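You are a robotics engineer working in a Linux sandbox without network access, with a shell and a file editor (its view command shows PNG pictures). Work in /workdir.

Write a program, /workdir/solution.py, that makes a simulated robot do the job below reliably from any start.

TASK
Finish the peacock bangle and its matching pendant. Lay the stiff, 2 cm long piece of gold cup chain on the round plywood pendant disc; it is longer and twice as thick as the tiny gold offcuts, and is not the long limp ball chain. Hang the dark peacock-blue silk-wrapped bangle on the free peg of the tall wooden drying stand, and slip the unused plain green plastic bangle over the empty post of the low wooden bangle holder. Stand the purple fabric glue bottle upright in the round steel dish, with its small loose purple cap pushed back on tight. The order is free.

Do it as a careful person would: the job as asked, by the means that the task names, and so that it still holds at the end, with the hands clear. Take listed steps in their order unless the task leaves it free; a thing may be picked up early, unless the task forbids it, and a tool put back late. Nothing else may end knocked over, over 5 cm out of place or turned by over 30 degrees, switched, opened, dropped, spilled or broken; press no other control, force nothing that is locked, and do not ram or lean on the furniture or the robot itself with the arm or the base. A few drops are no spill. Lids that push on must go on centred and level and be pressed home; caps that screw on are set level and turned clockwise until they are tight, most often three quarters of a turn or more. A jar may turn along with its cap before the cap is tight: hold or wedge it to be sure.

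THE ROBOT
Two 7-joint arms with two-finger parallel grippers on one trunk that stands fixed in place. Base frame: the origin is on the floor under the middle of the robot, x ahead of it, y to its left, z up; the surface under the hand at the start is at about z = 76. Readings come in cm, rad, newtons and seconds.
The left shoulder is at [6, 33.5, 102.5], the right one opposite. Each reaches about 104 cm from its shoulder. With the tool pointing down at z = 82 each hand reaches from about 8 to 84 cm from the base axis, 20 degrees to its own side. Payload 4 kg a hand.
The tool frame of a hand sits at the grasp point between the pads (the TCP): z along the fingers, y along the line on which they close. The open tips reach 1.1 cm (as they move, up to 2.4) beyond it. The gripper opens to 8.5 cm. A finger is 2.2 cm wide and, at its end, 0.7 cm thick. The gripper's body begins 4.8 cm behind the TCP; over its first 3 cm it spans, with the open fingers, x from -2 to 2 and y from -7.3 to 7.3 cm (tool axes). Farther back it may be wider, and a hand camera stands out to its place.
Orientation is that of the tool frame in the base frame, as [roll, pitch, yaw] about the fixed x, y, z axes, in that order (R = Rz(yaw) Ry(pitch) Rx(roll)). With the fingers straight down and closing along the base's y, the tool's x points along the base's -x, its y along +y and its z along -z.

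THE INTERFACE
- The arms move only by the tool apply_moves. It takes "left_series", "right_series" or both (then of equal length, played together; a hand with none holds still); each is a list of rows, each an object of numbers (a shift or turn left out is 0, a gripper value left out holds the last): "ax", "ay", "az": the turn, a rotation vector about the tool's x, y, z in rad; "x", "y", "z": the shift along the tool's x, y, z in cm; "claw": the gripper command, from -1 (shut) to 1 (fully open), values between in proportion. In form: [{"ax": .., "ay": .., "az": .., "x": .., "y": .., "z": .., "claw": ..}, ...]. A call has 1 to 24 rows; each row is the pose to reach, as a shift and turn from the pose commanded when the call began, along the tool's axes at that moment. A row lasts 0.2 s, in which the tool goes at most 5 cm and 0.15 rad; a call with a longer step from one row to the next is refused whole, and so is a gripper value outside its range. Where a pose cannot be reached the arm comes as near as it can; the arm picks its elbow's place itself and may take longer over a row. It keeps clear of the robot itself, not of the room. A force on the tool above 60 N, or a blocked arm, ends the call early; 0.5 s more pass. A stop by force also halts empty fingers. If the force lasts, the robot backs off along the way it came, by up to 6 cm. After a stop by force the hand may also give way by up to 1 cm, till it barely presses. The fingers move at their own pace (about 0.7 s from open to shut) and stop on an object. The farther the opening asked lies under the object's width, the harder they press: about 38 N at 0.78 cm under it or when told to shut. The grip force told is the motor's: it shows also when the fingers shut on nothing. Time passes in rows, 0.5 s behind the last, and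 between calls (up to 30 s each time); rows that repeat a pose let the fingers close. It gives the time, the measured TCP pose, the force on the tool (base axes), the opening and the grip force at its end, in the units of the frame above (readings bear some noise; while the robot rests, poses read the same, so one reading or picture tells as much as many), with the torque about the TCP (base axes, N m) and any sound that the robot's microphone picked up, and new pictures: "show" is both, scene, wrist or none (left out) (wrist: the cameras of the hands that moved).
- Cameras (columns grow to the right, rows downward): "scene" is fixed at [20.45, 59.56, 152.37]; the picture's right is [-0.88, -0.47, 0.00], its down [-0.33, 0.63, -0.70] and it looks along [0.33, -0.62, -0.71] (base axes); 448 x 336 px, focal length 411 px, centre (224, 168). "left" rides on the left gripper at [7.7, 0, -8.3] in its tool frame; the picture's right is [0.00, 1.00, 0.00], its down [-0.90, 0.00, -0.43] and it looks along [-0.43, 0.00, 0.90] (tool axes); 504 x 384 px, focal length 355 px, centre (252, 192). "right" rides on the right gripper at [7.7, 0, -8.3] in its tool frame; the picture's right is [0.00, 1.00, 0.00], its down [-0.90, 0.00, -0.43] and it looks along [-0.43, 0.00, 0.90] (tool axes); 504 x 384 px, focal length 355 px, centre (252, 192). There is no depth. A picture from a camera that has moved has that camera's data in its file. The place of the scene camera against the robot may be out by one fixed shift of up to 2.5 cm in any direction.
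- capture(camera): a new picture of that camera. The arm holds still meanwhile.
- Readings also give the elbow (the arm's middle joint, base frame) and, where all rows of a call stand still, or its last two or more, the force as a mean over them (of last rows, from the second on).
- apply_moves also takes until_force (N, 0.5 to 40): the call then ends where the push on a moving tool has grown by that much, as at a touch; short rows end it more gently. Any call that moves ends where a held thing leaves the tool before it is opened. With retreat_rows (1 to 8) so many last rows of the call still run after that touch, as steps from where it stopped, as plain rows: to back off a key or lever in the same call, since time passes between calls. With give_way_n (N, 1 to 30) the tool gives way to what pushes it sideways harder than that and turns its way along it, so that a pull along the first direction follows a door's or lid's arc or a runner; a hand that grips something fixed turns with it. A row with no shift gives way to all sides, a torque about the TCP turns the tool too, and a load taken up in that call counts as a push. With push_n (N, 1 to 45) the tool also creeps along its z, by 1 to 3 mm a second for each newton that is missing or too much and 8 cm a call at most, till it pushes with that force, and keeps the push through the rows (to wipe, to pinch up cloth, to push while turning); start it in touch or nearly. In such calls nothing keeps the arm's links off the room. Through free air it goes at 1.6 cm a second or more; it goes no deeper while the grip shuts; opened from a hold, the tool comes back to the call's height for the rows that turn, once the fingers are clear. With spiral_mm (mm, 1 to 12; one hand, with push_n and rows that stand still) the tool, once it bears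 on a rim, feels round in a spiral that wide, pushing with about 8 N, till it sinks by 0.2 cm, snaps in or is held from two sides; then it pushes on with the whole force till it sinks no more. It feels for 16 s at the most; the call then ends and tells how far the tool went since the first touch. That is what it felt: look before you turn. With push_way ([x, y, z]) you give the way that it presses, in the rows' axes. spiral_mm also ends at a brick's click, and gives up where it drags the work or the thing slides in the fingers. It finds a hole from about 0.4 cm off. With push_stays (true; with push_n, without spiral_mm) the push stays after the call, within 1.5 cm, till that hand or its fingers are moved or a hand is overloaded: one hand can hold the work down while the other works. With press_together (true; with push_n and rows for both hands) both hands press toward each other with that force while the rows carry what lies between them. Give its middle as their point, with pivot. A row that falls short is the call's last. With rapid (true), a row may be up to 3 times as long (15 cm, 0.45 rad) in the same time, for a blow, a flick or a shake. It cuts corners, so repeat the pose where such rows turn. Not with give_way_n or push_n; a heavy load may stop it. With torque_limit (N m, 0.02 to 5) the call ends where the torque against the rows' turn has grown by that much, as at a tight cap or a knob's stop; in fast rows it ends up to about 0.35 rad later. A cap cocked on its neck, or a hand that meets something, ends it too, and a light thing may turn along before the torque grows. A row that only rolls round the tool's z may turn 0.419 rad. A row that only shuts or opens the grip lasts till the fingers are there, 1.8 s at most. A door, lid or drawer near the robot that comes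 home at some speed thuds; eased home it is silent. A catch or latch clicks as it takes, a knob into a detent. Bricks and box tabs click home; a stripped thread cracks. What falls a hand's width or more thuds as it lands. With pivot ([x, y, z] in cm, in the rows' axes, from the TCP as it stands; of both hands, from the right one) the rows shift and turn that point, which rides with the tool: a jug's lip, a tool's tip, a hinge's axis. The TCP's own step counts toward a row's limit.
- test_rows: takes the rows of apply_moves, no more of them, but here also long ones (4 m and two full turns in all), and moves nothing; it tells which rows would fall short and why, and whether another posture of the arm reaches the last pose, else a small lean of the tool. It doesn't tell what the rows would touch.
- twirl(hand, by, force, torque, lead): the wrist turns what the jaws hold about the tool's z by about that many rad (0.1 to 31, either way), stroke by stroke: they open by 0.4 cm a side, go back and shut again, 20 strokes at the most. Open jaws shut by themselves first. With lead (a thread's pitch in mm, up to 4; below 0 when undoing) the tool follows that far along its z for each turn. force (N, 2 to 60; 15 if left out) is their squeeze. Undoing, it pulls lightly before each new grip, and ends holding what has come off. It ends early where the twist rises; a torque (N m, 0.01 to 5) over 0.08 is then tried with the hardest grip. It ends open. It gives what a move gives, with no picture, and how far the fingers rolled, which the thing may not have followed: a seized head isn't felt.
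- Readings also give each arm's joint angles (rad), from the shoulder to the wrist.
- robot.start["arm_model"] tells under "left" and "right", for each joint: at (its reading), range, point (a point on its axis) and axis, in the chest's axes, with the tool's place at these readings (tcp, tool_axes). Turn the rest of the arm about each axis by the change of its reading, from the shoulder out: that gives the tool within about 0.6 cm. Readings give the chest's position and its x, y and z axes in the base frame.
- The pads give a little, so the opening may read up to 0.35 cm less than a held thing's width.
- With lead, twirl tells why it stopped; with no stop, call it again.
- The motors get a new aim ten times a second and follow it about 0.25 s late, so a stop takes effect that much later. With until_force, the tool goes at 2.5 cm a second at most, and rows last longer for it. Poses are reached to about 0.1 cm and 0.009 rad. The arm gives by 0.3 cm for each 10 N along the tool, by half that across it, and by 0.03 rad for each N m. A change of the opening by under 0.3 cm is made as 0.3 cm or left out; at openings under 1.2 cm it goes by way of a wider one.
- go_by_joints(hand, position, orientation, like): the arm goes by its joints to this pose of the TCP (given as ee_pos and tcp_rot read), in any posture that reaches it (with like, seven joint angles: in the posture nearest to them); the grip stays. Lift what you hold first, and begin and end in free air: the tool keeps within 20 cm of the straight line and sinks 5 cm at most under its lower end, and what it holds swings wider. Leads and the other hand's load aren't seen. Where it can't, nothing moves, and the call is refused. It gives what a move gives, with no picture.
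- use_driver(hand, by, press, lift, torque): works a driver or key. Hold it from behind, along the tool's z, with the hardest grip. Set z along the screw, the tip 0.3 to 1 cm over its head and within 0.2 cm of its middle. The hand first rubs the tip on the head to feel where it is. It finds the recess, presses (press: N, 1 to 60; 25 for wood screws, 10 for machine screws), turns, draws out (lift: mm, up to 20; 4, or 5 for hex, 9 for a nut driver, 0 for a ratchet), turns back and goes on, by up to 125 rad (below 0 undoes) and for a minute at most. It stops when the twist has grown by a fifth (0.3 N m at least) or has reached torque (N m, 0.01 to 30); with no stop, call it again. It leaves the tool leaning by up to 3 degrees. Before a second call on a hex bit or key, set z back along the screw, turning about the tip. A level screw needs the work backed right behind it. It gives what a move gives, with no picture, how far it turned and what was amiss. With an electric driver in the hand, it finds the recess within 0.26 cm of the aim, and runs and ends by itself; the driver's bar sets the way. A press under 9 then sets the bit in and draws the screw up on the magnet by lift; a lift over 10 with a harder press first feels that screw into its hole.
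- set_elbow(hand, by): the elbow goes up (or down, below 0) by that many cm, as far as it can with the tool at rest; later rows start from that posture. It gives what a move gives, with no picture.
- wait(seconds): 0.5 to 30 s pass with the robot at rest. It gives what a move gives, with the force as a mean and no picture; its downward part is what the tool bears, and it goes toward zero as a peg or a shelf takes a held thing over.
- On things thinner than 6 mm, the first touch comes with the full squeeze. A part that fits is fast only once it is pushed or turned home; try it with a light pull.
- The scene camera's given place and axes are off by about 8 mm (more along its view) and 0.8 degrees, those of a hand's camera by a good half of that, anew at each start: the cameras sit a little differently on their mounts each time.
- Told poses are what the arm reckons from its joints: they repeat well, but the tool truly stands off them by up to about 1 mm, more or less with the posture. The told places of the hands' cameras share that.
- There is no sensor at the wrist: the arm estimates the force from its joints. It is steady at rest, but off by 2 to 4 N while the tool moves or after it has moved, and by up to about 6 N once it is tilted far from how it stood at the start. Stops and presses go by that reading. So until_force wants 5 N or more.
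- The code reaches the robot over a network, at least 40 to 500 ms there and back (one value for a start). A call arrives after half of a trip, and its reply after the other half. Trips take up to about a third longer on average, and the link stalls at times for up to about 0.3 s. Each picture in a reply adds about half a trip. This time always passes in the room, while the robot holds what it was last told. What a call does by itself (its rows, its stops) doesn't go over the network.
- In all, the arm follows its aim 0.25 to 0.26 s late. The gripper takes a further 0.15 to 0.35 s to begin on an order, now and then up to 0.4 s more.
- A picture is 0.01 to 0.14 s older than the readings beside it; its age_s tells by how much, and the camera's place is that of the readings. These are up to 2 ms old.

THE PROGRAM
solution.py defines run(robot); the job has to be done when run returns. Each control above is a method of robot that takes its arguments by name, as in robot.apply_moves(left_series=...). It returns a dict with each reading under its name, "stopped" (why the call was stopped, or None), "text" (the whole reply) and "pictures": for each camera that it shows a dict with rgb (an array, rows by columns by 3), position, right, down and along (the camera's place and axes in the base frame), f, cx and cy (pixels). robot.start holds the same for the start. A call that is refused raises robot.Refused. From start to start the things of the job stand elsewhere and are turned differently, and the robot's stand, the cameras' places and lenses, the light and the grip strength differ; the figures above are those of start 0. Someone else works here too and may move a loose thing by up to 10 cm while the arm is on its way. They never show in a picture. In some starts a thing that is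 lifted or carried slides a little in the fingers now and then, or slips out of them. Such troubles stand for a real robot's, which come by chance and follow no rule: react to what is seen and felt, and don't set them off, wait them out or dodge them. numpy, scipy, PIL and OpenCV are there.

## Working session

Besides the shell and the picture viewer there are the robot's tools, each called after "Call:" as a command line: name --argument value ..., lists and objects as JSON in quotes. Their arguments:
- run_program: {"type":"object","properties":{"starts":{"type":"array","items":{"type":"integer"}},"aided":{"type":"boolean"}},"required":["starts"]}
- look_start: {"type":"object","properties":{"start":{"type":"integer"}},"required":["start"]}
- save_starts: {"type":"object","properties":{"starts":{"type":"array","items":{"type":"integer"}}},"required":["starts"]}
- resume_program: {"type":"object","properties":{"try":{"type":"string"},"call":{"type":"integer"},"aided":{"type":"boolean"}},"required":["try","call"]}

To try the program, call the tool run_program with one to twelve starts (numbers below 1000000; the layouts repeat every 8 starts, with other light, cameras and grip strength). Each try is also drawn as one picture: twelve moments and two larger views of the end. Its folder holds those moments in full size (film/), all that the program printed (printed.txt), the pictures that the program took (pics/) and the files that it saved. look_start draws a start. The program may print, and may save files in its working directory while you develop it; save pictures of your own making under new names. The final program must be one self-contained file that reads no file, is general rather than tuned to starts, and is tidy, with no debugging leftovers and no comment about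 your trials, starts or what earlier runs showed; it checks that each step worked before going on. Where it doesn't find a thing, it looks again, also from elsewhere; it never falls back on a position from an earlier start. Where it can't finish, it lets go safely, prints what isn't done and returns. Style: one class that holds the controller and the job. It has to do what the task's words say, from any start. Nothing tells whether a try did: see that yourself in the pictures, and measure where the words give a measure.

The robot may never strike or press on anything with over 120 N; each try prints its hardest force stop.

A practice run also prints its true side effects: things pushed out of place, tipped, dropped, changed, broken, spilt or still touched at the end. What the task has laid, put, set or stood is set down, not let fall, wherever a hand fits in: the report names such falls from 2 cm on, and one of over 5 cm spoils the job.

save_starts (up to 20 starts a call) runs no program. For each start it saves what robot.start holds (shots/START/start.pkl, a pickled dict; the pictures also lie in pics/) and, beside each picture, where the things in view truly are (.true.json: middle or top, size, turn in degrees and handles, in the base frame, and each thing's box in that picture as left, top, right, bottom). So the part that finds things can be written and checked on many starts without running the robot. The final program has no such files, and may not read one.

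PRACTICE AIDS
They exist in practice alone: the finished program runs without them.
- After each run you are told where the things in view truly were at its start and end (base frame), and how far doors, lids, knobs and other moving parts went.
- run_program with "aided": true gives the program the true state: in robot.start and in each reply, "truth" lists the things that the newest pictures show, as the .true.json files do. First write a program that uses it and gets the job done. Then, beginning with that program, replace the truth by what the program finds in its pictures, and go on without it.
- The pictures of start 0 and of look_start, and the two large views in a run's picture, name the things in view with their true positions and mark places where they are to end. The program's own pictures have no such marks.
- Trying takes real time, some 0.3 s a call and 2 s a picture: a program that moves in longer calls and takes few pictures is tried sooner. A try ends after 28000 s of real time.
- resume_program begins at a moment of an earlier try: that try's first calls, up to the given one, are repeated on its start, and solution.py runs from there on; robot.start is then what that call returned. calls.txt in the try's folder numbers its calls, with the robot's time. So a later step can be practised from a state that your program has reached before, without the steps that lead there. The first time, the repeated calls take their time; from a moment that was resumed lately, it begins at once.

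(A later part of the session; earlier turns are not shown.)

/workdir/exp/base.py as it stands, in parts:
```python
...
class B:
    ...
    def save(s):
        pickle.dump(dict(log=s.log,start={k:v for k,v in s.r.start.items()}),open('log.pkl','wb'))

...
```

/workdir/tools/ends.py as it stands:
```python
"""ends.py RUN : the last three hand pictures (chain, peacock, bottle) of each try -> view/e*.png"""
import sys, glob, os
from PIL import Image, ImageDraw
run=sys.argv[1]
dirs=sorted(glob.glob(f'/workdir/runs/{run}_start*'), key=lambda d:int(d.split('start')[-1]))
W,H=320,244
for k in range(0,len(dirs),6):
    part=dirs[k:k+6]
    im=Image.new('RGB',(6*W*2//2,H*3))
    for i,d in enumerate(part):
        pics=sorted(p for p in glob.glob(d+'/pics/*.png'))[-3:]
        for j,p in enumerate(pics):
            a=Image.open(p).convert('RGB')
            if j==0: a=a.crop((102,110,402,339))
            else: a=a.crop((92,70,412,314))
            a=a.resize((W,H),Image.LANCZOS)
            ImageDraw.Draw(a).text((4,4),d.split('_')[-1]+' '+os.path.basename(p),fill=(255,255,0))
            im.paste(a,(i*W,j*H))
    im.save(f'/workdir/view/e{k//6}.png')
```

Call:
run_program --starts '[141,142,143,144,145,146,147,148,149,150,151,152]'

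```text
start 141: the program ran to its end; ended at 782 s after 386 calls; force stops 0; side effects: none; picture: runs/088_start141/film.png
truly, at the start (base frame, cm): plywood pendant disc middle [50.1, 22.2, 76.1], turned -3.0 degrees; peacock silk bangle middle [80.1, 19.2, 76.6], turned -90.0 degrees; drying peg top [55.0, -25.5, 92.7], turned -90.0 degrees; plastic bangle middle [78.5, -0.4, 76.6], turned -90.0 degrees; front bangle post top [52.4, 36.0, 77.4], turned -90.0 degrees; fabric glue bottle middle [73.2, 5.3, 77.9], turned 94.0 degrees; steel dish middle [93.2, -8.5, 77.6], turned -83.0 degrees; beaded silk bangle middle [53.2, -14.5, 89.7], turned -90.0 degrees; beaded silk bangle middle [55.6, -14.5, 89.7], turned -90.0 degrees; beaded silk bangle middle [58.0, -14.5, 89.7], turned -90.0 degrees; drying stand middle [56.0, -20.0, 84.7], turned -90.0 degrees; glue cap middle [57.0, 6.0, 77.5], turned -90.0 degrees; tweezers middle [73.5, -14.4, 76.4], turned -2.0 degrees; tweezer leg middle [72.3, -15.0, 76.4], turned to -0.0 degrees (shut 0.0, open 5.0); oval stone middle [72.0, -27.9, 76.5], turned -11.0 degrees; stone tray middle [73.5, -27.5, 76.7], turned -90.0 degrees
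truly, at the end (base frame, cm): gold cup chain middle [50.1, 22.2, 76.5], turned 0.0 degrees; plywood pendant disc middle [50.1, 22.2, 76.1], turned -3.0 degrees; peacock silk bangle middle [54.5, -25.5, 89.7], turned -91.0 degrees; drying peg top [55.0, -25.5, 92.7], turned -90.0 degrees; plastic bangle middle [52.1, 35.8, 78.0], turned -16.0 degrees; front bangle post top [52.4, 36.0, 77.4], turned -90.0 degrees; fabric glue bottle middle [93.1, -8.6, 84.0], turned -105.0 degrees; steel dish middle [93.2, -8.5, 77.6], turned -83.0 degrees; plastic bangle middle [61.4, 36.0, 82.9], turned -18.0 degrees; plastic bangle middle [61.6, 35.8, 81.7], turned -36.0 degrees; plastic bangle middle [61.5, 36.0, 80.5], turned -54.0 degrees; silk strand middle [68.7, 50.1, 76.1]; plastic bangle middle [61.4, 35.8, 79.3], turned -72.0 degrees; bangle holder middle [56.9, 36.0, 80.6], turned -90.0 degrees; plastic bangle middle [61.5, 36.0, 78.1], turned -90.0 degrees
truly, parts that move: tweezer leg turns from 0 (shut) to 5 (open) degrees: -0 at the start, -0 to -0 on the way, -0 at the end; kitchen scale tare button slides from 0 (shut) to 2 (open) mm: -0 at the start, -0 to -0 on the way, -0 at the end; red stone drawer slides from 0 (shut) to 105 (open) mm: 0 at the start, 0 to 0 on the way, 0 at the end; glue gun switch slides from 0 (shut) to 8 (open) mm: 0 at the start, 0 to 0 on the way, 0 at the end; glue gun trigger turns from 0 (shut) to 22 (open) degrees: -0 at the start, -0 to -0 on the way, -0 at the end
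glue cap: the glue cap slipped out of the fingers
green bangle: a thread had to be laid aside first
The job is done.

start 142: the program ran to its end; ended at 655 s after 381 calls; force stops 0; side effects: none; picture: runs/088_start142/film.png
truly, at the start (base frame, cm): gold cup chain middle [48.1, -6.2, 76.2], turned -139.0 degrees; plywood pendant disc middle [53.5, 7.3, 76.1], turned -8.0 degrees; peacock silk bangle middle [80.1, 9.2, 76.6], turned -90.0 degrees; drying peg top [55.0, -35.5, 92.7], turned -90.0 degrees; plastic bangle middle [78.5, -10.4, 76.6], turned -90.0 degrees; front bangle post top [52.4, 26.0, 77.4], turned -90.0 degrees; fabric glue bottle middle [73.2, -4.7, 77.9], turned 94.0 degrees; steel dish middle [92.3, -22.5, 77.6], turned -47.0 degrees; beaded silk bangle middle [53.2, -24.5, 89.7], turned -90.0 degrees; beaded silk bangle middle [55.6, -24.5, 89.7], turned -90.0 degrees; beaded silk bangle middle [58.0, -24.5, 89.7], turned -90.0 degrees; drying stand middle [56.0, -30.0, 84.7], turned -90.0 degrees; plastic bangle middle [61.5, 26.1, 82.9], turned -18.0 degrees; plastic bangle middle [61.7, 25.8, 81.7], turned -36.0 degrees; plastic bangle middle [61.6, 26.0, 80.5], turned -54.0 degrees; bangle holder middle [57.0, 26.0, 80.6], turned -90.0 degrees
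truly, at the end (base frame, cm): gold cup chain middle [53.6, 7.3, 76.5], turned 150.0 degrees; plywood pendant disc middle [53.6, 7.4, 76.1], turned -9.0 degrees; peacock silk bangle middle [54.3, -35.5, 89.7], turned 87.0 degrees; drying peg top [55.0, -35.5, 92.7], turned -90.0 degrees; plastic bangle middle [52.3, 25.8, 78.0], turned -31.0 degrees; front bangle post top [52.4, 25.8, 77.4], turned -90.0 degrees; fabric glue bottle middle [92.3, -22.3, 84.0], turned -150.0 degrees; steel dish middle [92.3, -22.5, 77.6], turned -47.0 degrees; beaded silk bangle middle [53.2, -24.5, 89.7], turned -90.0 degrees; beaded silk bangle middle [55.6, -24.5, 89.7], turned -90.0 degrees; beaded silk bangle middle [58.0, -24.5, 89.7], turned -90.0 degrees; drying stand middle [56.0, -30.0, 84.7], turned -90.0 degrees
truly, parts that move: tweezer leg turns from 0 (shut) to 5 (open) degrees: -0 at the start, -0 to -0 on the way, -0 at the end; glue gun switch slides from 0 (shut) to 8 (open) mm: 0 at the start, 0 to 0 on the way, 0 at the end
green bangle: a thread had to be laid aside first
cup chain: the cup chain slipped out of the fingers
The job is done.

start 143: the program ran to its end; ended at 830 s after 386 calls; force stops 0; side effects: none; picture: runs/088_start143/film.png
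truly, at the start (base frame, cm): gold cup chain middle [40.8, 18.7, 76.2], turned -19.0 degrees; plywood pendant disc middle [32.8, 7.4, 76.1], turned 166.0 degrees; peacock silk bangle middle [70.1, 14.2, 76.6], turned -90.0 degrees; drying peg top [45.0, -30.5, 92.7], turned -90.0 degrees; plastic bangle middle [68.5, -5.4, 76.6], turned -90.0 degrees; front bangle post top [42.4, 31.0, 77.4], turned -90.0 degrees; fabric glue bottle middle [63.2, 0.3, 77.9], turned 94.0 degrees; steel dish middle [85.5, -13.6, 77.6], turned -102.0 degrees; beaded silk bangle middle [43.2, -19.5, 89.7], turned -90.0 degrees; beaded silk bangle middle [45.6, -19.5, 89.7], turned -90.0 degrees; beaded silk bangle middle [48.0, -19.5, 89.7], turned -90.0 degrees; drying stand middle [46.0, -25.0, 84.7], turned -90.0 degrees; plastic bangle middle [51.5, 31.1, 82.9], turned -18.0 degrees; plastic bangle middle [51.7, 30.8, 81.7], turned -36.0 degrees; plastic bangle middle [51.6, 31.0, 80.5], turned -54.0 degrees; plastic bangle middle [51.4, 30.8, 79.3], turned -72.0 degrees
truly, at the end (base frame, cm): gold cup chain middle [32.7, 7.3, 76.5], turned -45.0 degrees; plywood pendant disc middle [32.7, 7.3, 76.1], turned 166.0 degrees; peacock silk bangle middle [44.6, -30.6, 89.7], turned -90.0 degrees; drying peg top [45.0, -30.5, 92.7], turned -90.0 degrees; plastic bangle middle [42.1, 30.9, 78.0], turned -18.0 degrees; front bangle post top [42.4, 31.0, 77.4], turned -90.0 degrees; fabric glue bottle middle [85.6, -13.2, 84.0], turned -75.0 degrees; steel dish middle [85.5, -13.6, 77.6], turned -102.0 degrees; glue gun switch middle [68.0, -62.1, 79.1], slid to 0.0 (shut 0.0, open 0.8); silk strand middle [58.7, 45.1, 76.1]; glue gun trigger middle [70.0, -58.8, 77.6], turned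 to -0.0 degrees (shut 0.0, open 22.0); hot glue gun middle [68.9, -57.6, 77.6], turned -90.0 degrees; silicone mat middle [69.0, -59.0, 76.2], turned -90.0 degrees; plastic bangle middle [51.4, 31.0, 82.9], turned -18.0 degrees; kitchen scale middle [68.5, 72.5, 76.9], turned -90.0 degrees; glue stick middle [73.0, -65.0, 77.6], slid to 0.0 (shut 0.0, open 5.5)
truly, parts that move: tweezer leg turns from 0 (shut) to 5 (open) degrees: -0 at the start, -0 to -0 on the way, -0 at the end; red stone drawer slides from 0 (shut) to 105 (open) mm: 0 at the start, 0 to 0 on the way, 0 at the end; gold trim drawer slides from 0 (shut) to 105 (open) mm: 0 at the start, 0 to 0 on the way, 0 at the end; glue gun trigger turns from 0 (shut) to 22 (open) degrees: -0 at the start, -0 to -0 on the way, -0 at the end; glue gun switch slides from 0 (shut) to 8 (open) mm: 0 at the start, 0 to 0 on the way, 0 at the end; glue stick slides from 0 (shut) to 55 (open) mm: 0 at the start, 0 to 0 on the way, 0 at the end
green bangle: a thread had to be laid aside first
cup chain: the cup chain slipped out of the fingers
The job is done.

start 144: the program ran to its end; ended at 675 s after 362 calls; force stops 0; side effects: none; picture: runs/088_start144/film.png
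truly, at the start (base frame, cm): gold cup chain middle [38.6, -6.3, 76.2], turned -48.0 degrees; plywood pendant disc middle [38.7, 14.1, 76.1], turned 116.0 degrees; peacock silk bangle middle [75.1, 9.2, 76.6], turned -90.0 degrees; drying peg top [50.0, -35.5, 92.7], turned -90.0 degrees; plastic bangle middle [73.5, -10.4, 76.6], turned -90.0 degrees; front bangle post top [47.4, 26.0, 77.4], turned -90.0 degrees; fabric glue bottle middle [68.2, -4.7, 77.9], turned 94.0 degrees; steel dish middle [91.0, -20.3, 77.6], turned 58.0 degrees; beaded silk bangle middle [48.2, -24.5, 89.7], turned -90.0 degrees; beaded silk bangle middle [50.6, -24.5, 89.7], turned -90.0 degrees; beaded silk bangle middle [53.0, -24.5, 89.7], turned -90.0 degrees; drying stand middle [51.0, -30.0, 84.7], turned -90.0 degrees; tweezer leg middle [67.3, -25.0, 76.4], turned to -0.0 degrees (shut 0.0, open 5.0); tweezers middle [68.5, -24.4, 76.4], turned -2.0 degrees; glue cap middle [52.0, -4.0, 77.5], turned -90.0 degrees; oval stone middle [70.6, -33.0, 76.5], turned -57.0 degrees
truly, at the end (base frame, cm): gold cup chain middle [38.6, 14.1, 76.5], turned -30.0 degrees; plywood pendant disc middle [38.7, 14.1, 76.1], turned 116.0 degrees; peacock silk bangle middle [49.6, -35.4, 89.7], turned -87.0 degrees; drying peg top [50.0, -35.5, 92.7], turned -90.0 degrees; plastic bangle middle [47.2, 25.8, 78.0], turned -15.0 degrees; front bangle post top [47.4, 26.0, 77.4], turned -90.0 degrees; fabric glue bottle middle [90.9, -20.2, 84.0], turned -60.0 degrees; steel dish middle [91.0, -20.3, 77.6], turned 58.0 degrees; beaded silk bangle middle [50.6, -24.5, 89.7], turned -90.0 degrees; beaded silk bangle middle [48.2, -24.5, 89.7], turned -90.0 degrees; beaded silk bangle middle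 [53.0, -24.5, 89.7], turned -90.0 degrees; glue gun trigger middle [75.0, -63.8, 77.6], turned to -0.0 degrees (shut 0.0, open 22.0); silk strand middle [63.7, 40.1, 76.1]; silicone mat middle [74.0, -64.0, 76.2], turned -90.0 degrees; hot glue gun middle [73.9, -62.6, 77.6], turned -90.0 degrees; blue stone strip middle [67.2, -40.9, 76.5], turned -8.0 degrees
truly, parts that move: tweezer leg turns from 0 (shut) to 5 (open) degrees: -0 at the start, -0 to -0 on the way, -0 at the end; glue gun trigger turns from 0 (shut) to 22 (open) degrees: -0 at the start, -0 to -0 on the way, -0 at the end; red stone drawer slides from 0 (shut) to 105 (open) mm: 0 at the start, 0 to 0 on the way, 0 at the end
green bangle: a thread had to be laid aside first
The job is done.

start 145: the program ran to its end; ended at 724 s after 349 calls; force stops 0; side effects: none; picture: runs/088_start145/film.png
truly, at the start (base frame, cm): gold cup chain middle [68.7, 22.1, 76.2], turned 163.0 degrees; plywood pendant disc middle [45.3, 21.4, 76.1], turned -78.0 degrees; peacock silk bangle middle [75.1, 19.2, 76.6], turned -90.0 degrees; drying peg top [50.0, -25.5, 92.7], turned -90.0 degrees; plastic bangle middle [73.5, -0.4, 76.6], turned -90.0 degrees; front bangle post top [47.4, 36.0, 77.4], turned -90.0 degrees; fabric glue bottle middle [68.2, 5.3, 77.9], turned 94.0 degrees; steel dish middle [87.7, -12.9, 77.6], turned 57.0 degrees; beaded silk bangle middle [48.2, -14.5, 89.7], turned -90.0 degrees; beaded silk bangle middle [50.6, -14.5, 89.7], turned -90.0 degrees; beaded silk bangle middle [53.0, -14.5, 89.7], turned -90.0 degrees; drying stand middle [51.0, -20.0, 84.7], turned -90.0 degrees; plastic bangle middle [56.5, 36.1, 82.9], turned -18.0 degrees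; plastic bangle middle [56.7, 35.8, 81.7], turned -36.0 degrees; plastic bangle middle [56.6, 36.0, 80.5], turned -54.0 degrees; plastic bangle middle [56.4, 35.8, 79.3], turned -72.0 degrees
truly, at the end (base frame, cm): gold cup chain middle [45.3, 21.3, 76.5], turned 165.0 degrees; plywood pendant disc middle [45.3, 21.3, 76.1], turned -78.0 degrees; peacock silk bangle middle [49.7, -25.5, 89.7], turned -89.0 degrees; drying peg top [50.0, -25.5, 92.7], turned -90.0 degrees; plastic bangle middle [47.1, 35.8, 78.0], turned -15.0 degrees; front bangle post top [47.4, 36.0, 77.4], turned -90.0 degrees; fabric glue bottle middle [87.8, -13.2, 84.0], turned -135.0 degrees; steel dish middle [87.7, -12.9, 77.6], turned 57.0 degrees; plastic bangle middle [56.5, 36.1, 82.9], turned -18.0 degrees; plastic bangle middle [56.7, 35.8, 81.7], turned -36.0 degrees; silk strand middle [63.7, 50.1, 76.1]; plastic bangle middle [56.6, 36.0, 80.5], turned -54.0 degrees; glue gun switch middle [73.0, -57.1, 79.1], slid to 0.0 (shut 0.0, open 0.8); plastic bangle middle [56.4, 35.8, 79.3], turned -72.0 degrees; plastic bangle middle [56.6, 36.0, 78.1], turned -90.0 degrees; bangle holder middle [52.0, 36.0, 80.6], turned -90.0 degrees
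truly, parts that move: tweezer leg turns from 0 (shut) to 5 (open) degrees: -0 at the start, -0 to -0 on the way, -0 at the end; red stone drawer slides from 0 (shut) to 105 (open) mm: 0 at the start, 0 to 0 on the way, 0 at the end; gold trim drawer slides from 0 (shut) to 105 (open) mm: 0 at the start, 0 to 0 on the way, 0 at the end; glue gun switch slides from 0 (shut) to 8 (open) mm: 0 at the start, 0 to 0 on the way, 0 at the end
green bangle: a thread had to be laid aside first
The job is done.

start 146: the program ran to its end; ended at 793 s after 377 calls; force stops 0; side effects: none; picture: runs/088_start146/film.png
truly, at the start (base frame, cm): gold cup chain middle [47.8, -2.8, 76.2], turned 99.0 degrees; plywood pendant disc middle [45.4, 12.5, 76.1], turned -112.0 degrees; peacock silk bangle middle [80.1, 14.2, 76.6], turned -90.0 degrees; drying peg top [55.0, -30.5, 92.7], turned -90.0 degrees; plastic bangle middle [78.5, -5.4, 76.6], turned -90.0 degrees; front bangle post top [52.4, 31.0, 77.4], turned -90.0 degrees; fabric glue bottle middle [73.2, 0.3, 77.9], turned 94.0 degrees; steel dish middle [96.0, -11.2, 77.6], turned 163.0 degrees; beaded silk bangle middle [53.2, -19.5, 89.7], turned -90.0 degrees; beaded silk bangle middle [55.6, -19.5, 89.7], turned -90.0 degrees; beaded silk bangle middle [58.0, -19.5, 89.7], turned -90.0 degrees; drying stand middle [56.0, -25.0, 84.7], turned -90.0 degrees; plastic bangle middle [61.5, 31.1, 82.9], turned -18.0 degrees; plastic bangle middle [61.7, 30.8, 81.7], turned -36.0 degrees; plastic bangle middle [61.6, 31.0, 80.5], turned -54.0 degrees; bangle holder middle [57.0, 31.0, 80.6], turned -90.0 degrees
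truly, at the end (base frame, cm): gold cup chain middle [45.4, 12.4, 76.5], turned 150.0 degrees; plywood pendant disc middle [45.4, 12.5, 76.1], turned -112.0 degrees; peacock silk bangle middle [53.1, -30.5, 89.7], turned -118.0 degrees; drying peg top [55.0, -30.5, 92.7], turned -90.0 degrees; plastic bangle middle [52.3, 31.1, 78.0], turned -17.0 degrees; front bangle post top [52.4, 31.0, 77.4], turned -90.0 degrees; fabric glue bottle middle [96.2, -11.4, 84.0], turned -75.0 degrees; steel dish middle [96.0, -11.2, 77.6], turned 163.0 degrees; plastic bangle middle [61.4, 31.1, 82.9], turned -18.0 degrees; silk strand middle [68.7, 45.1, 76.1]; plastic bangle middle [61.6, 30.9, 81.7], turned -36.0 degrees; plastic bangle middle [61.5, 31.1, 80.5], turned -54.0 degrees
truly, parts that move: tweezer leg turns from 0 (shut) to 5 (open) degrees: -0 at the start, -0 to -0 on the way, -0 at the end; glue gun switch slides from 0 (shut) to 8 (open) mm: 0 at the start, 0 to 0 on the way, 0 at the end
green bangle: a thread had to be laid aside first
green bangle: a thread had to be laid aside first
peacock bangle: it is not in the fingers
The job is done.

start 147: the program ran to its end; ended at 725 s after 351 calls; force stops 0; side effects: none; picture: runs/088_start147/film.png
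truly, at the start (base frame, cm): gold cup chain middle [36.8, 11.5, 76.2], turned 170.0 degrees; plywood pendant disc middle [47.7, 13.9, 76.1], turned 153.0 degrees; peacock silk bangle middle [75.1, 14.2, 76.6], turned -90.0 degrees; drying peg top [50.0, -30.5, 92.7], turned -90.0 degrees; plastic bangle middle [73.6, -5.4, 76.6], turned -90.0 degrees; front bangle post top [47.4, 31.0, 77.4], turned -90.0 degrees; fabric glue bottle middle [68.2, 0.3, 77.9], turned 94.0 degrees; steel dish middle [91.4, -18.2, 77.6], turned 161.0 degrees; beaded silk bangle middle [48.2, -19.5, 89.7], turned -90.0 degrees; beaded silk bangle middle [50.6, -19.5, 89.7], turned -90.0 degrees; beaded silk bangle middle [53.0, -19.5, 89.7], turned -90.0 degrees; plastic bangle middle [56.5, 31.1, 82.9], turned -18.0 degrees; plastic bangle middle [56.7, 30.9, 81.7], turned -36.0 degrees; drying stand middle [51.0, -25.0, 84.7], turned -90.0 degrees; plastic bangle middle [56.6, 31.1, 80.5], turned -54.0 degrees; plastic bangle middle [56.4, 30.8, 79.3], turned -72.0 degrees
truly, at the end (base frame, cm): gold cup chain middle [47.7, 13.8, 76.5], turned 150.0 degrees; plywood pendant disc middle [47.7, 13.8, 76.1], turned 152.0 degrees; peacock silk bangle middle [49.7, -30.4, 89.7], turned -89.0 degrees; drying peg top [50.0, -30.5, 92.7], turned -90.0 degrees; plastic bangle middle [47.3, 30.9, 78.0], turned -15.0 degrees; front bangle post top [47.4, 31.0, 77.4], turned -90.0 degrees; fabric glue bottle middle [91.5, -18.5, 84.0], turned -135.0 degrees; steel dish middle [91.4, -18.2, 77.6], turned 161.0 degrees; glue gun switch middle [73.0, -62.1, 79.1], slid to 0.0 (shut 0.0, open 0.8); silk strand middle [63.6, 45.1, 76.1]; plastic bangle middle [56.4, 30.9, 82.9], turned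 -18.0 degrees; plastic bangle middle [56.6, 30.7, 81.7], turned -36.0 degrees; glue gun trigger middle [75.0, -58.8, 77.6], turned to -0.0 degrees (shut 0.0, open 22.0); hot glue gun middle [73.9, -57.6, 77.6], turned -90.0 degrees; silicone mat middle [74.0, -59.0, 76.2], turned -90.0 degrees; plastic bangle middle [56.5, 30.9, 80.5], turned -54.0 degrees
truly, parts that move: glue gun trigger turns from 0 (shut) to 22 (open) degrees: -0 at the start, -0 to -0 on the way, -0 at the end; tweezer leg turns from 0 (shut) to 5 (open) degrees: -0 at the start, -0 to -0 on the way, -0 at the end; red stone drawer slides from 0 (shut) to 105 (open) mm: 0 at the start, 0 to 0 on the way, 0 at the end; gold trim drawer slides from 0 (shut) to 105 (open) mm: 0 at the start, 0 to 0 on the way, 0 at the end; glue gun switch slides from 0 (shut) to 8 (open) mm: 0 at the start, 0 to 0 on the way, 0 at the end
green bangle: a thread had to be laid aside first
The job is done.

start 148: the program ran to its end; ended at 706 s after 374 calls; force stops 0; side effects: none; picture: runs/088_start148/film.png
truly, at the start (base frame, cm): gold cup chain middle [66.4, 5.7, 76.2], turned 51.0 degrees; plywood pendant disc middle [42.3, 8.9, 76.1], turned -38.0 degrees; peacock silk bangle middle [70.1, 14.2, 76.6], turned -90.0 degrees; drying peg top [45.0, -30.5, 92.7], turned -90.0 degrees; plastic bangle middle [68.6, -5.4, 76.6], turned -90.0 degrees; front bangle post top [42.4, 31.0, 77.4], turned -90.0 degrees; fabric glue bottle middle [63.2, 0.3, 77.9], turned 94.0 degrees; steel dish middle [81.4, -12.5, 77.6], turned -84.0 degrees; beaded silk bangle middle [43.2, -19.5, 89.7], turned -90.0 degrees; beaded silk bangle middle [45.6, -19.5, 89.7], turned -90.0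 degrees; beaded silk bangle middle [48.0, -19.5, 89.7], turned -90.0 degrees; plastic bangle middle [51.5, 31.1, 82.9], turned -18.0 degrees; plastic bangle middle [51.7, 30.9, 81.7], turned -36.0 degrees; plastic bangle middle [51.6, 31.1, 80.5], turned -54.0 degrees; plastic bangle middle [51.4, 30.8, 79.3], turned -72.0 degrees; drying stand middle [46.0, -25.0, 84.7], turned -90.0 degrees
truly, at the end (base frame, cm): gold cup chain middle [42.4, 8.9, 76.5], turned 150.0 degrees; plywood pendant disc middle [42.3, 8.9, 76.1], turned -37.0 degrees; peacock silk bangle middle [44.3, -30.5, 89.7], turned -92.0 degrees; drying peg top [45.0, -30.5, 92.7], turned -90.0 degrees; plastic bangle middle [42.2, 30.9, 78.0], turned -16.0 degrees; front bangle post top [42.4, 31.0, 77.4], turned -90.0 degrees; fabric glue bottle middle [81.2, -12.8, 84.0], turned -121.0 degrees; steel dish middle [81.4, -12.5, 77.6], turned -84.0 degrees; glue gun switch middle [68.0, -62.1, 79.1], slid to 0.0 (shut 0.0, open 0.8); silk strand middle [58.6, 45.1, 76.1]; glue gun trigger middle [70.0, -58.8, 77.6], turned to -0.0 degrees (shut 0.0, open 22.0); hot glue gun middle [68.9, -57.6, 77.6], turned -90.0 degrees; silicone mat middle [69.0, -59.0, 76.2], turned -90.0 degrees; plastic bangle middle [51.4, 31.0, 82.9], turned -18.0 degrees; glue stick middle [73.0, -65.0, 77.6], slid to 0.0 (shut 0.0, open 5.5); plastic bangle middle [51.6, 30.7, 81.7], turned -36.0 degrees
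truly, parts that move: tweezer leg turns from 0 (shut) to 5 (open) degrees: -0 at the start, -0 to -0 on the way, -0 at the end; red stone drawer slides from 0 (shut) to 105 (open) mm: 0 at the start, 0 to 0 on the way, 0 at the end; gold trim drawer slides from 0 (shut) to 105 (open) mm: 0 at the start, 0 to 0 on the way, 0 at the end; glue gun trigger turns from 0 (shut) to 22 (open) degrees: -0 at the start, -0 to -0 on the way, -0 at the end; glue gun switch slides from 0 (shut) to 8 (open) mm: 0 at the start, 0 to 0 on the way, 0 at the end; glue stick slides from 0 (shut) to 55 (open) mm: 0 at the start, 0 to 0 on the way, 0 at the end
green bangle: a thread had to be laid aside first
cup chain: the fingers did not close on the cup chain
The job is done.

start 149: the program ran to its end; ended at 620 s after 351 calls; force stops 0; side effects: none; picture: runs/088_start149/film.png
truly, at the start (base frame, cm): plywood pendant disc middle [50.1, 22.2, 76.1], turned -3.0 degrees; peacock silk bangle middle [80.1, 19.2, 76.6], turned -90.0 degrees; drying peg top [55.0, -25.5, 92.7], turned -90.0 degrees; plastic bangle middle [78.5, -0.4, 76.6], turned -90.0 degrees; front bangle post top [52.4, 36.0, 77.4], turned -90.0 degrees; fabric glue bottle middle [73.2, 5.3, 77.9], turned 94.0 degrees; steel dish middle [93.2, -8.5, 77.6], turned -83.0 degrees; beaded silk bangle middle [53.2, -14.5, 89.7], turned -90.0 degrees; beaded silk bangle middle [55.6, -14.5, 89.7], turned -90.0 degrees; beaded silk bangle middle [58.0, -14.5, 89.7], turned -90.0 degrees; drying stand middle [56.0, -20.0, 84.7], turned -90.0 degrees; glue cap middle [57.0, 6.0, 77.5], turned -90.0 degrees; tweezer leg middle [72.3, -15.0, 76.4], turned to -0.0 degrees (shut 0.0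, open 5.0); tweezers middle [73.5, -14.4, 76.4], turned -2.0 degrees; oval stone middle [70.5, -29.3, 76.5], turned -83.0 degrees; round stone middle [72.7, -24.3, 76.5], turned -14.0 degrees
truly, at the end (base frame, cm): gold cup chain middle [50.0, 22.1, 76.5], turned -90.0 degrees; plywood pendant disc middle [50.1, 22.2, 76.1], turned -3.0 degrees; plastic bangle middle [52.1, 35.9, 78.0], turned -13.0 degrees; front bangle post top [52.4, 36.0, 77.4], turned -90.0 degrees; fabric glue bottle middle [93.3, -8.6, 84.0], turned -105.0 degrees; steel dish middle [93.2, -8.5, 77.6], turned -83.0 degrees; plastic bangle middle [61.6, 35.8, 81.7], turned -36.0 degrees; plastic bangle middle [61.5, 36.0, 80.5], turned -54.0 degrees; silk strand middle [68.7, 50.0, 76.1]; plastic bangle middle [61.4, 35.8, 79.3], turned -72.0 degrees; bangle holder middle [57.0, 36.0, 80.6], turned -90.0 degrees; plastic bangle middle [61.6, 36.0, 78.1], turned -90.0 degrees
truly, parts that move: tweezer leg turns from 0 (shut) to 5 (open) degrees: -0 at the start, -0 to -0 on the way, -0 at the end; kitchen scale tare button slides from 0 (shut) to 2 (open) mm: -0 at the start, -0 to -0 on the way, -0 at the end; red stone drawer slides from 0 (shut) to 105 (open) mm: 0 at the start, 0 to 0 on the way, 0 at the end; glue gun switch slides from 0 (shut) to 8 (open) mm: 0 at the start, 0 to 0 on the way, 0 at the end
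green bangle: a thread had to be laid aside first
The job is done.

start 150: the program ran to its end; ended at 634 s after 359 calls; force stops 0; side effects: none; picture: runs/088_start150/film.png
truly, at the start (base frame, cm): gold cup chain middle [48.1, -6.2, 76.2], turned -139.0 degrees; plywood pendant disc middle [53.5, 7.3, 76.1], turned -8.0 degrees; peacock silk bangle middle [80.1, 9.2, 76.6], turned -90.0 degrees; drying peg top [55.0, -35.5, 92.7], turned -90.0 degrees; plastic bangle middle [78.5, -10.4, 76.6], turned -90.0 degrees; front bangle post top [52.4, 26.0, 77.4], turned -90.0 degrees; fabric glue bottle middle [73.2, -4.7, 77.9], turned 94.0 degrees; steel dish middle [92.3, -22.5, 77.6], turned -47.0 degrees; beaded silk bangle middle [53.2, -24.5, 89.7], turned -90.0 degrees; beaded silk bangle middle [55.6, -24.5, 89.7], turned -90.0 degrees; beaded silk bangle middle [58.0, -24.5, 89.7], turned -90.0 degrees; drying stand middle [56.0, -30.0, 84.7], turned -90.0 degrees; plastic bangle middle [61.5, 26.1, 82.9], turned -18.0 degrees; plastic bangle middle [61.7, 25.8, 81.7], turned -36.0 degrees; plastic bangle middle [61.6, 26.0, 80.5], turned -54.0 degrees; bangle holder middle [57.0, 26.0, 80.6], turned -90.0 degrees
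truly, at the end (base frame, cm): gold cup chain middle [53.4, 7.1, 76.5], turned -136.0 degrees; plywood pendant disc middle [53.5, 7.3, 76.1], turned -8.0 degrees; peacock silk bangle middle [54.6, -35.4, 89.7], turned -88.0 degrees; drying peg top [55.0, -35.5, 92.7], turned -90.0 degrees; plastic bangle middle [52.2, 25.8, 78.0], turned -30.0 degrees; front bangle post top [52.3, 25.9, 77.4], turned -90.0 degrees; fabric glue bottle middle [92.3, -22.5, 84.0], turned -150.0 degrees; steel dish middle [92.3, -22.5, 77.6], turned -47.0 degrees; beaded silk bangle middle [53.2, -24.5, 89.7], turned -90.0 degrees; beaded silk bangle middle [55.6, -24.5, 89.7], turned -90.0 degrees; beaded silk bangle middle [58.0, -24.5, 89.7], turned -90.0 degrees; drying stand middle [56.0, -30.0, 84.7], turned -90.0 degrees
truly, parts that move: tweezer leg turns from 0 (shut) to 5 (open) degrees: -0 at the start, -0 to -0 on the way, -0 at the end
green bangle: a thread had to be laid aside first
cup chain: the cup chain slipped out of the fingers
The job is done.

start 151: the program ran to its end; ended at 715 s after 359 calls; force stops 0; side effects: none; picture: runs/088_start151/film.png
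truly, at the start (base frame, cm): gold cup chain middle [40.8, 18.7, 76.2], turned -19.0 degrees; plywood pendant disc middle [32.8, 7.4, 76.1], turned 166.0 degrees; peacock silk bangle middle [70.1, 14.2, 76.6], turned -90.0 degrees; drying peg top [45.0, -30.5, 92.7], turned -90.0 degrees; plastic bangle middle [68.6, -5.4, 76.6], turned -90.0 degrees; front bangle post top [42.4, 31.0, 77.4], turned -90.0 degrees; fabric glue bottle middle [63.2, 0.3, 77.9], turned 94.0 degrees; steel dish middle [85.5, -13.6, 77.6], turned -102.0 degrees; beaded silk bangle middle [48.0, -19.5, 89.7], turned -90.0 degrees; beaded silk bangle middle [45.6, -19.5, 89.7], turned -90.0 degrees; beaded silk bangle middle [43.2, -19.5, 89.7], turned -90.0 degrees; drying stand middle [46.0, -25.0, 84.7], turned -90.0 degrees; plastic bangle middle [51.5, 31.1, 82.9], turned -18.0 degrees; plastic bangle middle [51.7, 30.9, 81.7], turned -36.0 degrees; plastic bangle middle [51.6, 31.1, 80.5], turned -54.0 degrees; glue cap middle [47.0, 1.0, 77.5], turned -90.0 degrees
truly, at the end (base frame, cm): gold cup chain middle [32.7, 7.3, 76.5], turned -45.0 degrees; plywood pendant disc middle [32.7, 7.3, 76.1], turned 166.0 degrees; peacock silk bangle middle [44.6, -30.5, 89.7], turned -90.0 degrees; drying peg top [45.0, -30.5, 92.7], turned -90.0 degrees; plastic bangle middle [42.2, 30.9, 78.0], turned -43.0 degrees; front bangle post top [42.4, 31.0, 77.4], turned -90.0 degrees; fabric glue bottle middle [85.5, -13.2, 84.0], turned -151.0 degrees; steel dish middle [85.5, -13.6, 77.6], turned -102.0 degrees; glue gun switch middle [68.0, -62.1, 79.1], slid to 0.0 (shut 0.0, open 0.8); silk strand middle [58.6, 45.1, 76.1]; glue gun trigger middle [70.0, -58.8, 77.6], turned to -0.0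 degrees (shut 0.0, open 22.0); hot glue gun middle [68.9, -57.6, 77.6], turned -90.0 degrees; silicone mat middle [69.0, -59.0, 76.2], turned -90.0 degrees; plastic bangle middle [51.5, 31.1, 82.9], turned -18.0 degrees; glue stick middle [73.0, -65.0, 77.6], slid to 0.0 (shut 0.0, open 5.5); plastic bangle middle [51.7, 30.8, 81.7], turned -36.0 degrees
truly, parts that move: tweezer leg turns from 0 (shut) to 5 (open) degrees: -0 at the start, -0 to -0 on the way, -0 at the end; glue gun trigger turns from 0 (shut) to 22 (open) degrees: -0 at the start, -0 to -0 on the way, -0 at the end; gold trim drawer slides from 0 (shut) to 105 (open) mm: 0 at the start, 0 to 0 on the way, 0 at the end; red stone drawer slides from 0 (shut) to 105 (open) mm: 0 at the start, 0 to 0 on the way, 0 at the end; glue gun switch slides from 0 (shut) to 8 (open) mm: 0 at the start, 0 to 0 on the way, 0 at the end; glue stick slides from 0 (shut) to 55 (open) mm: 0 at the start, 0 to 0 on the way, 0 at the end
green bangle: a thread had to be laid aside first
green bangle: the green bangle has moved
The job is done.

start 152: the program ran to its end; ended at 718 s after 416 calls; force stops 0; side effects: none; picture: runs/088_start152/film.png
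truly, at the start (base frame, cm): gold cup chain middle [38.6, -6.3, 76.2], turned -48.0 degrees; plywood pendant disc middle [38.7, 14.1, 76.1], turned 116.0 degrees; peacock silk bangle middle [75.1, 9.2, 76.6], turned -90.0 degrees; drying peg top [50.0, -35.5, 92.7], turned -90.0 degrees; plastic bangle middle [73.5, -10.4, 76.6], turned -90.0 degrees; front bangle post top [47.4, 26.0, 77.4], turned -90.0 degrees; fabric glue bottle middle [68.2, -4.7, 77.9], turned 94.0 degrees; steel dish middle [91.0, -20.3, 77.6], turned 58.0 degrees; beaded silk bangle middle [48.2, -24.5, 89.7], turned -90.0 degrees; beaded silk bangle middle [50.6, -24.5, 89.7], turned -90.0 degrees; beaded silk bangle middle [53.0, -24.5, 89.7], turned -90.0 degrees; plastic bangle middle [56.5, 26.1, 82.9], turned -18.0 degrees; plastic bangle middle [56.7, 25.8, 81.7], turned -36.0 degrees; plastic bangle middle [56.6, 26.0, 80.5], turned -54.0 degrees; plastic bangle middle [56.4, 25.8, 79.3], turned -72.0 degrees; plastic bangle middle [56.6, 26.0, 78.1], turned -90.0 degrees
truly, at the end (base frame, cm): gold cup chain middle [38.8, 14.1, 76.5], turned -30.0 degrees; plywood pendant disc middle [38.7, 14.1, 76.1], turned 116.0 degrees; peacock silk bangle middle [49.7, -35.5, 89.7], turned -88.0 degrees; drying peg top [50.0, -35.5, 92.7], turned -90.0 degrees; plastic bangle middle [47.2, 25.9, 78.0], turned -37.0 degrees; front bangle post top [47.5, 26.0, 77.4], turned -90.0 degrees; fabric glue bottle middle [90.8, -20.1, 84.0], turned -34.0 degrees; steel dish middle [91.0, -20.3, 77.6], turned 58.0 degrees; beaded silk bangle middle [50.6, -24.5, 89.7], turned -90.0 degrees; beaded silk bangle middle [48.2, -24.5, 89.7], turned -90.0 degrees; beaded silk bangle middle [53.0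, -24.5, 89.7], turned -90.0 degrees; kitchen scale middle [73.5, 67.5, 76.9], turned -90.0 degrees; glue gun trigger middle [75.0, -63.8, 77.6], turned to -0.0 degrees (shut 0.0, open 22.0); silk strand middle [63.7, 40.1, 76.1]; silicone mat middle [74.0, -64.0, 76.2], turned -90.0 degrees; hot glue gun middle [73.9, -62.6, 77.6], turned -90.0 degrees
truly, parts that move: tweezer leg turns from 0 (shut) to 5 (open) degrees: -0 at the start, -0 to -0 on the way, -0 at the end; red stone drawer slides from 0 (shut) to 105 (open) mm: 0 at the start, 0 to 0 on the way, 0 at the end; glue gun trigger turns from 0 (shut) to 22 (open) degrees: -0 at the start, -0 to -0 on the way, -0 at the end
glue cap: the glue bottle slipped out of the fingers
glue cap: the glue bottle has slid in the fingers
green bangle: a thread had to be laid aside first
The job is done.
```

```bash
cd /workdir; python3 tools/ends.py 088; ls runs | tail -12
```

```text
088_start141
088_start142
088_start143
088_start144
088_start145
088_start146
088_start147
088_start148
088_start149
088_start150
088_start151
088_start152
```

View /workdir/view/e0.png

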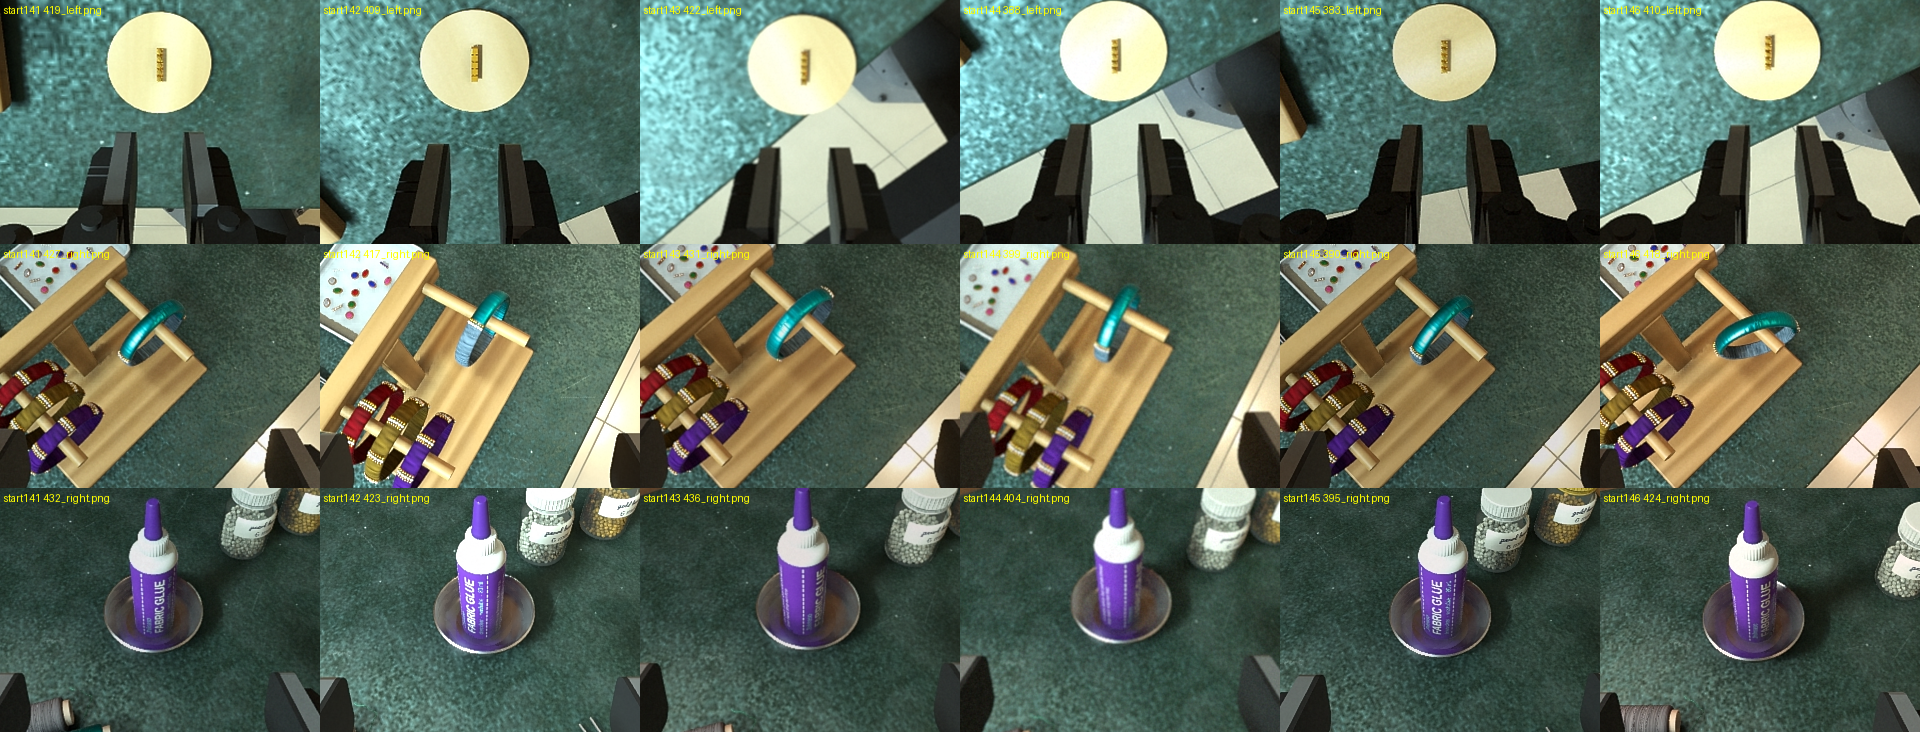

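View /workdir/view/e1.png

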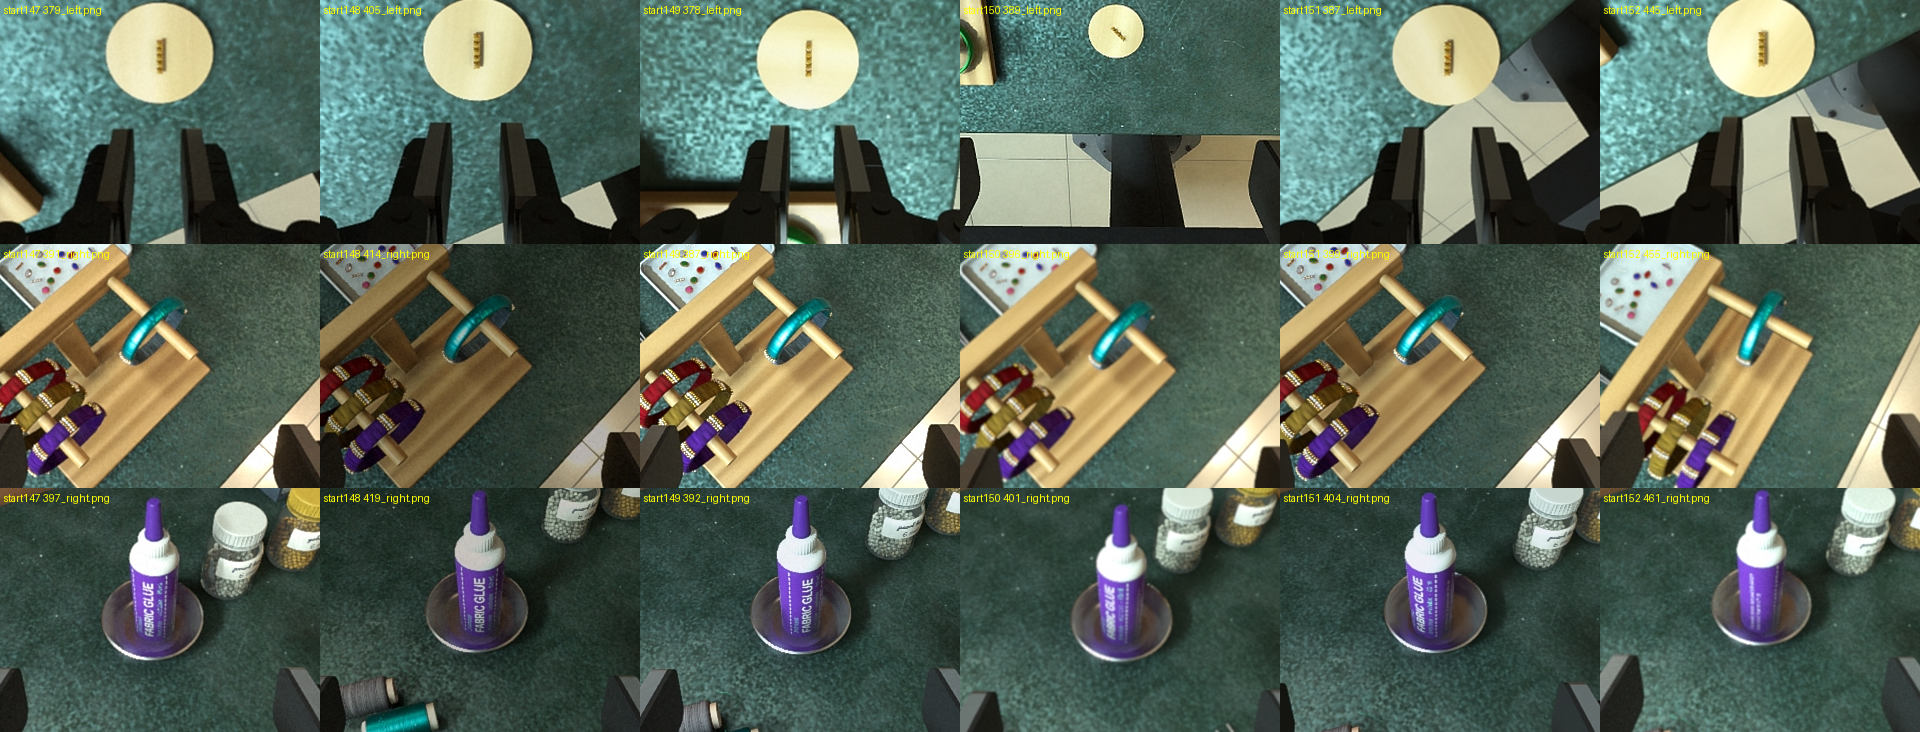

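View /workdir/runs/088_start146/film.png

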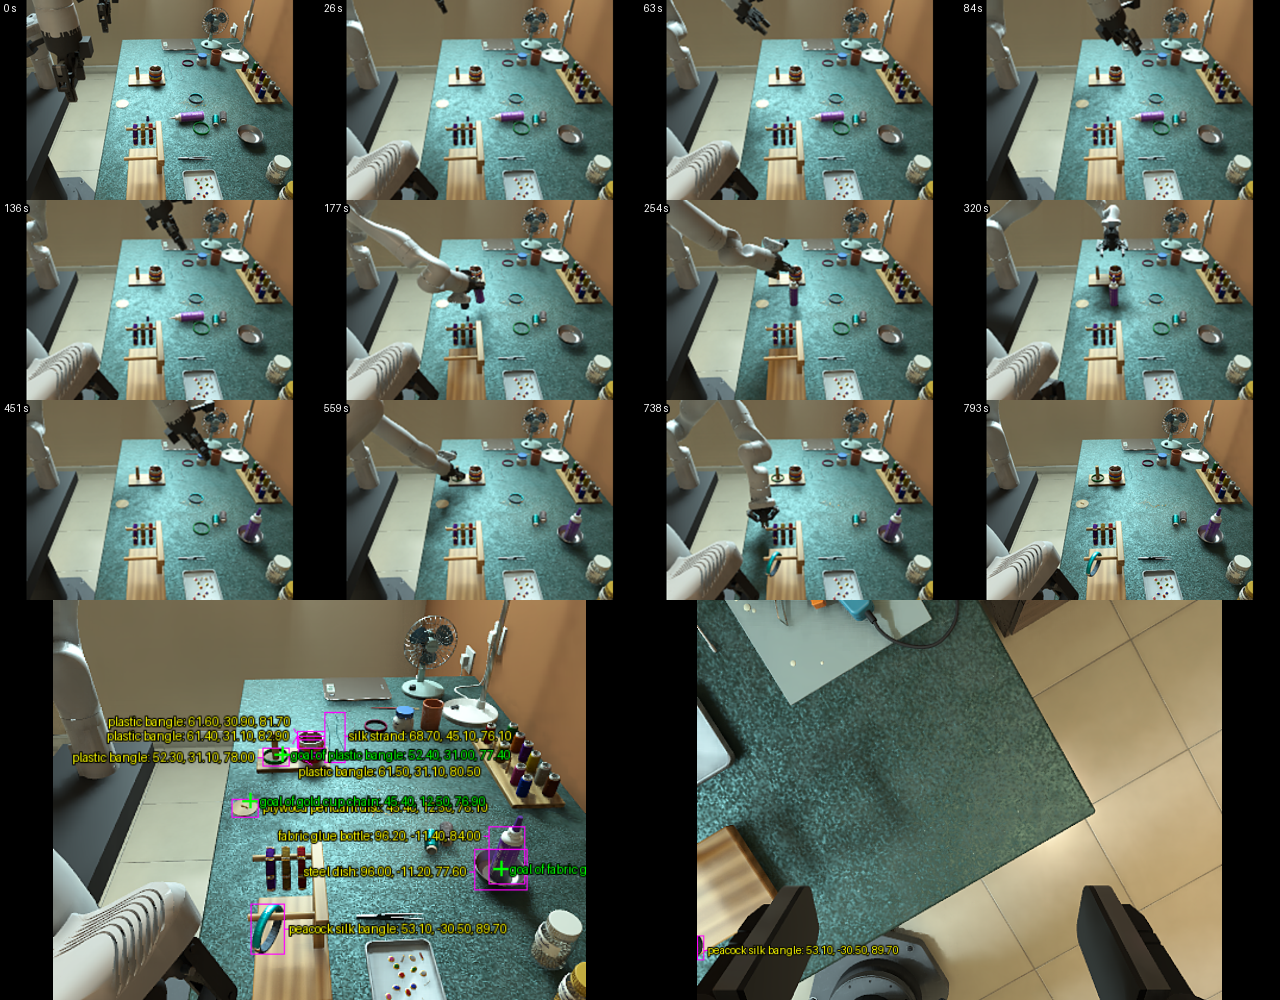

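```bash
cd /workdir; cmp solution.py runs/088_start146/solution.py && echo same-file; python3 - <<'E'
import glob
from PIL import Image, ImageDraw
run='runs/088_start146'
calls=[l.split() for l in open(run+'/calls.txt')]
fs=sorted(glob.glob(run+'/pics/*_left.png')+glob.glob(run+'/pics/*_right.png'))[2:]
caps=[c for c in calls if c[-1]=='capture']
sel=list(zip(fs,caps))[-24:-4]
im=Image.new('RGB',(5*400,4*305))
for i,(f,c) in enumerate(sel):
    a=Image.open(f).convert('RGB').resize((400,305)); ImageDraw.Draw(a).text((4,4),f.split('/')[-1]+' call '+c[0]+' '+c[1]+'s',fill=(255,255,0)); im.paste(a,((i%5)*400,(i//5)*305))
im.save('view/p146.png')
E
```

```text
same-file
```

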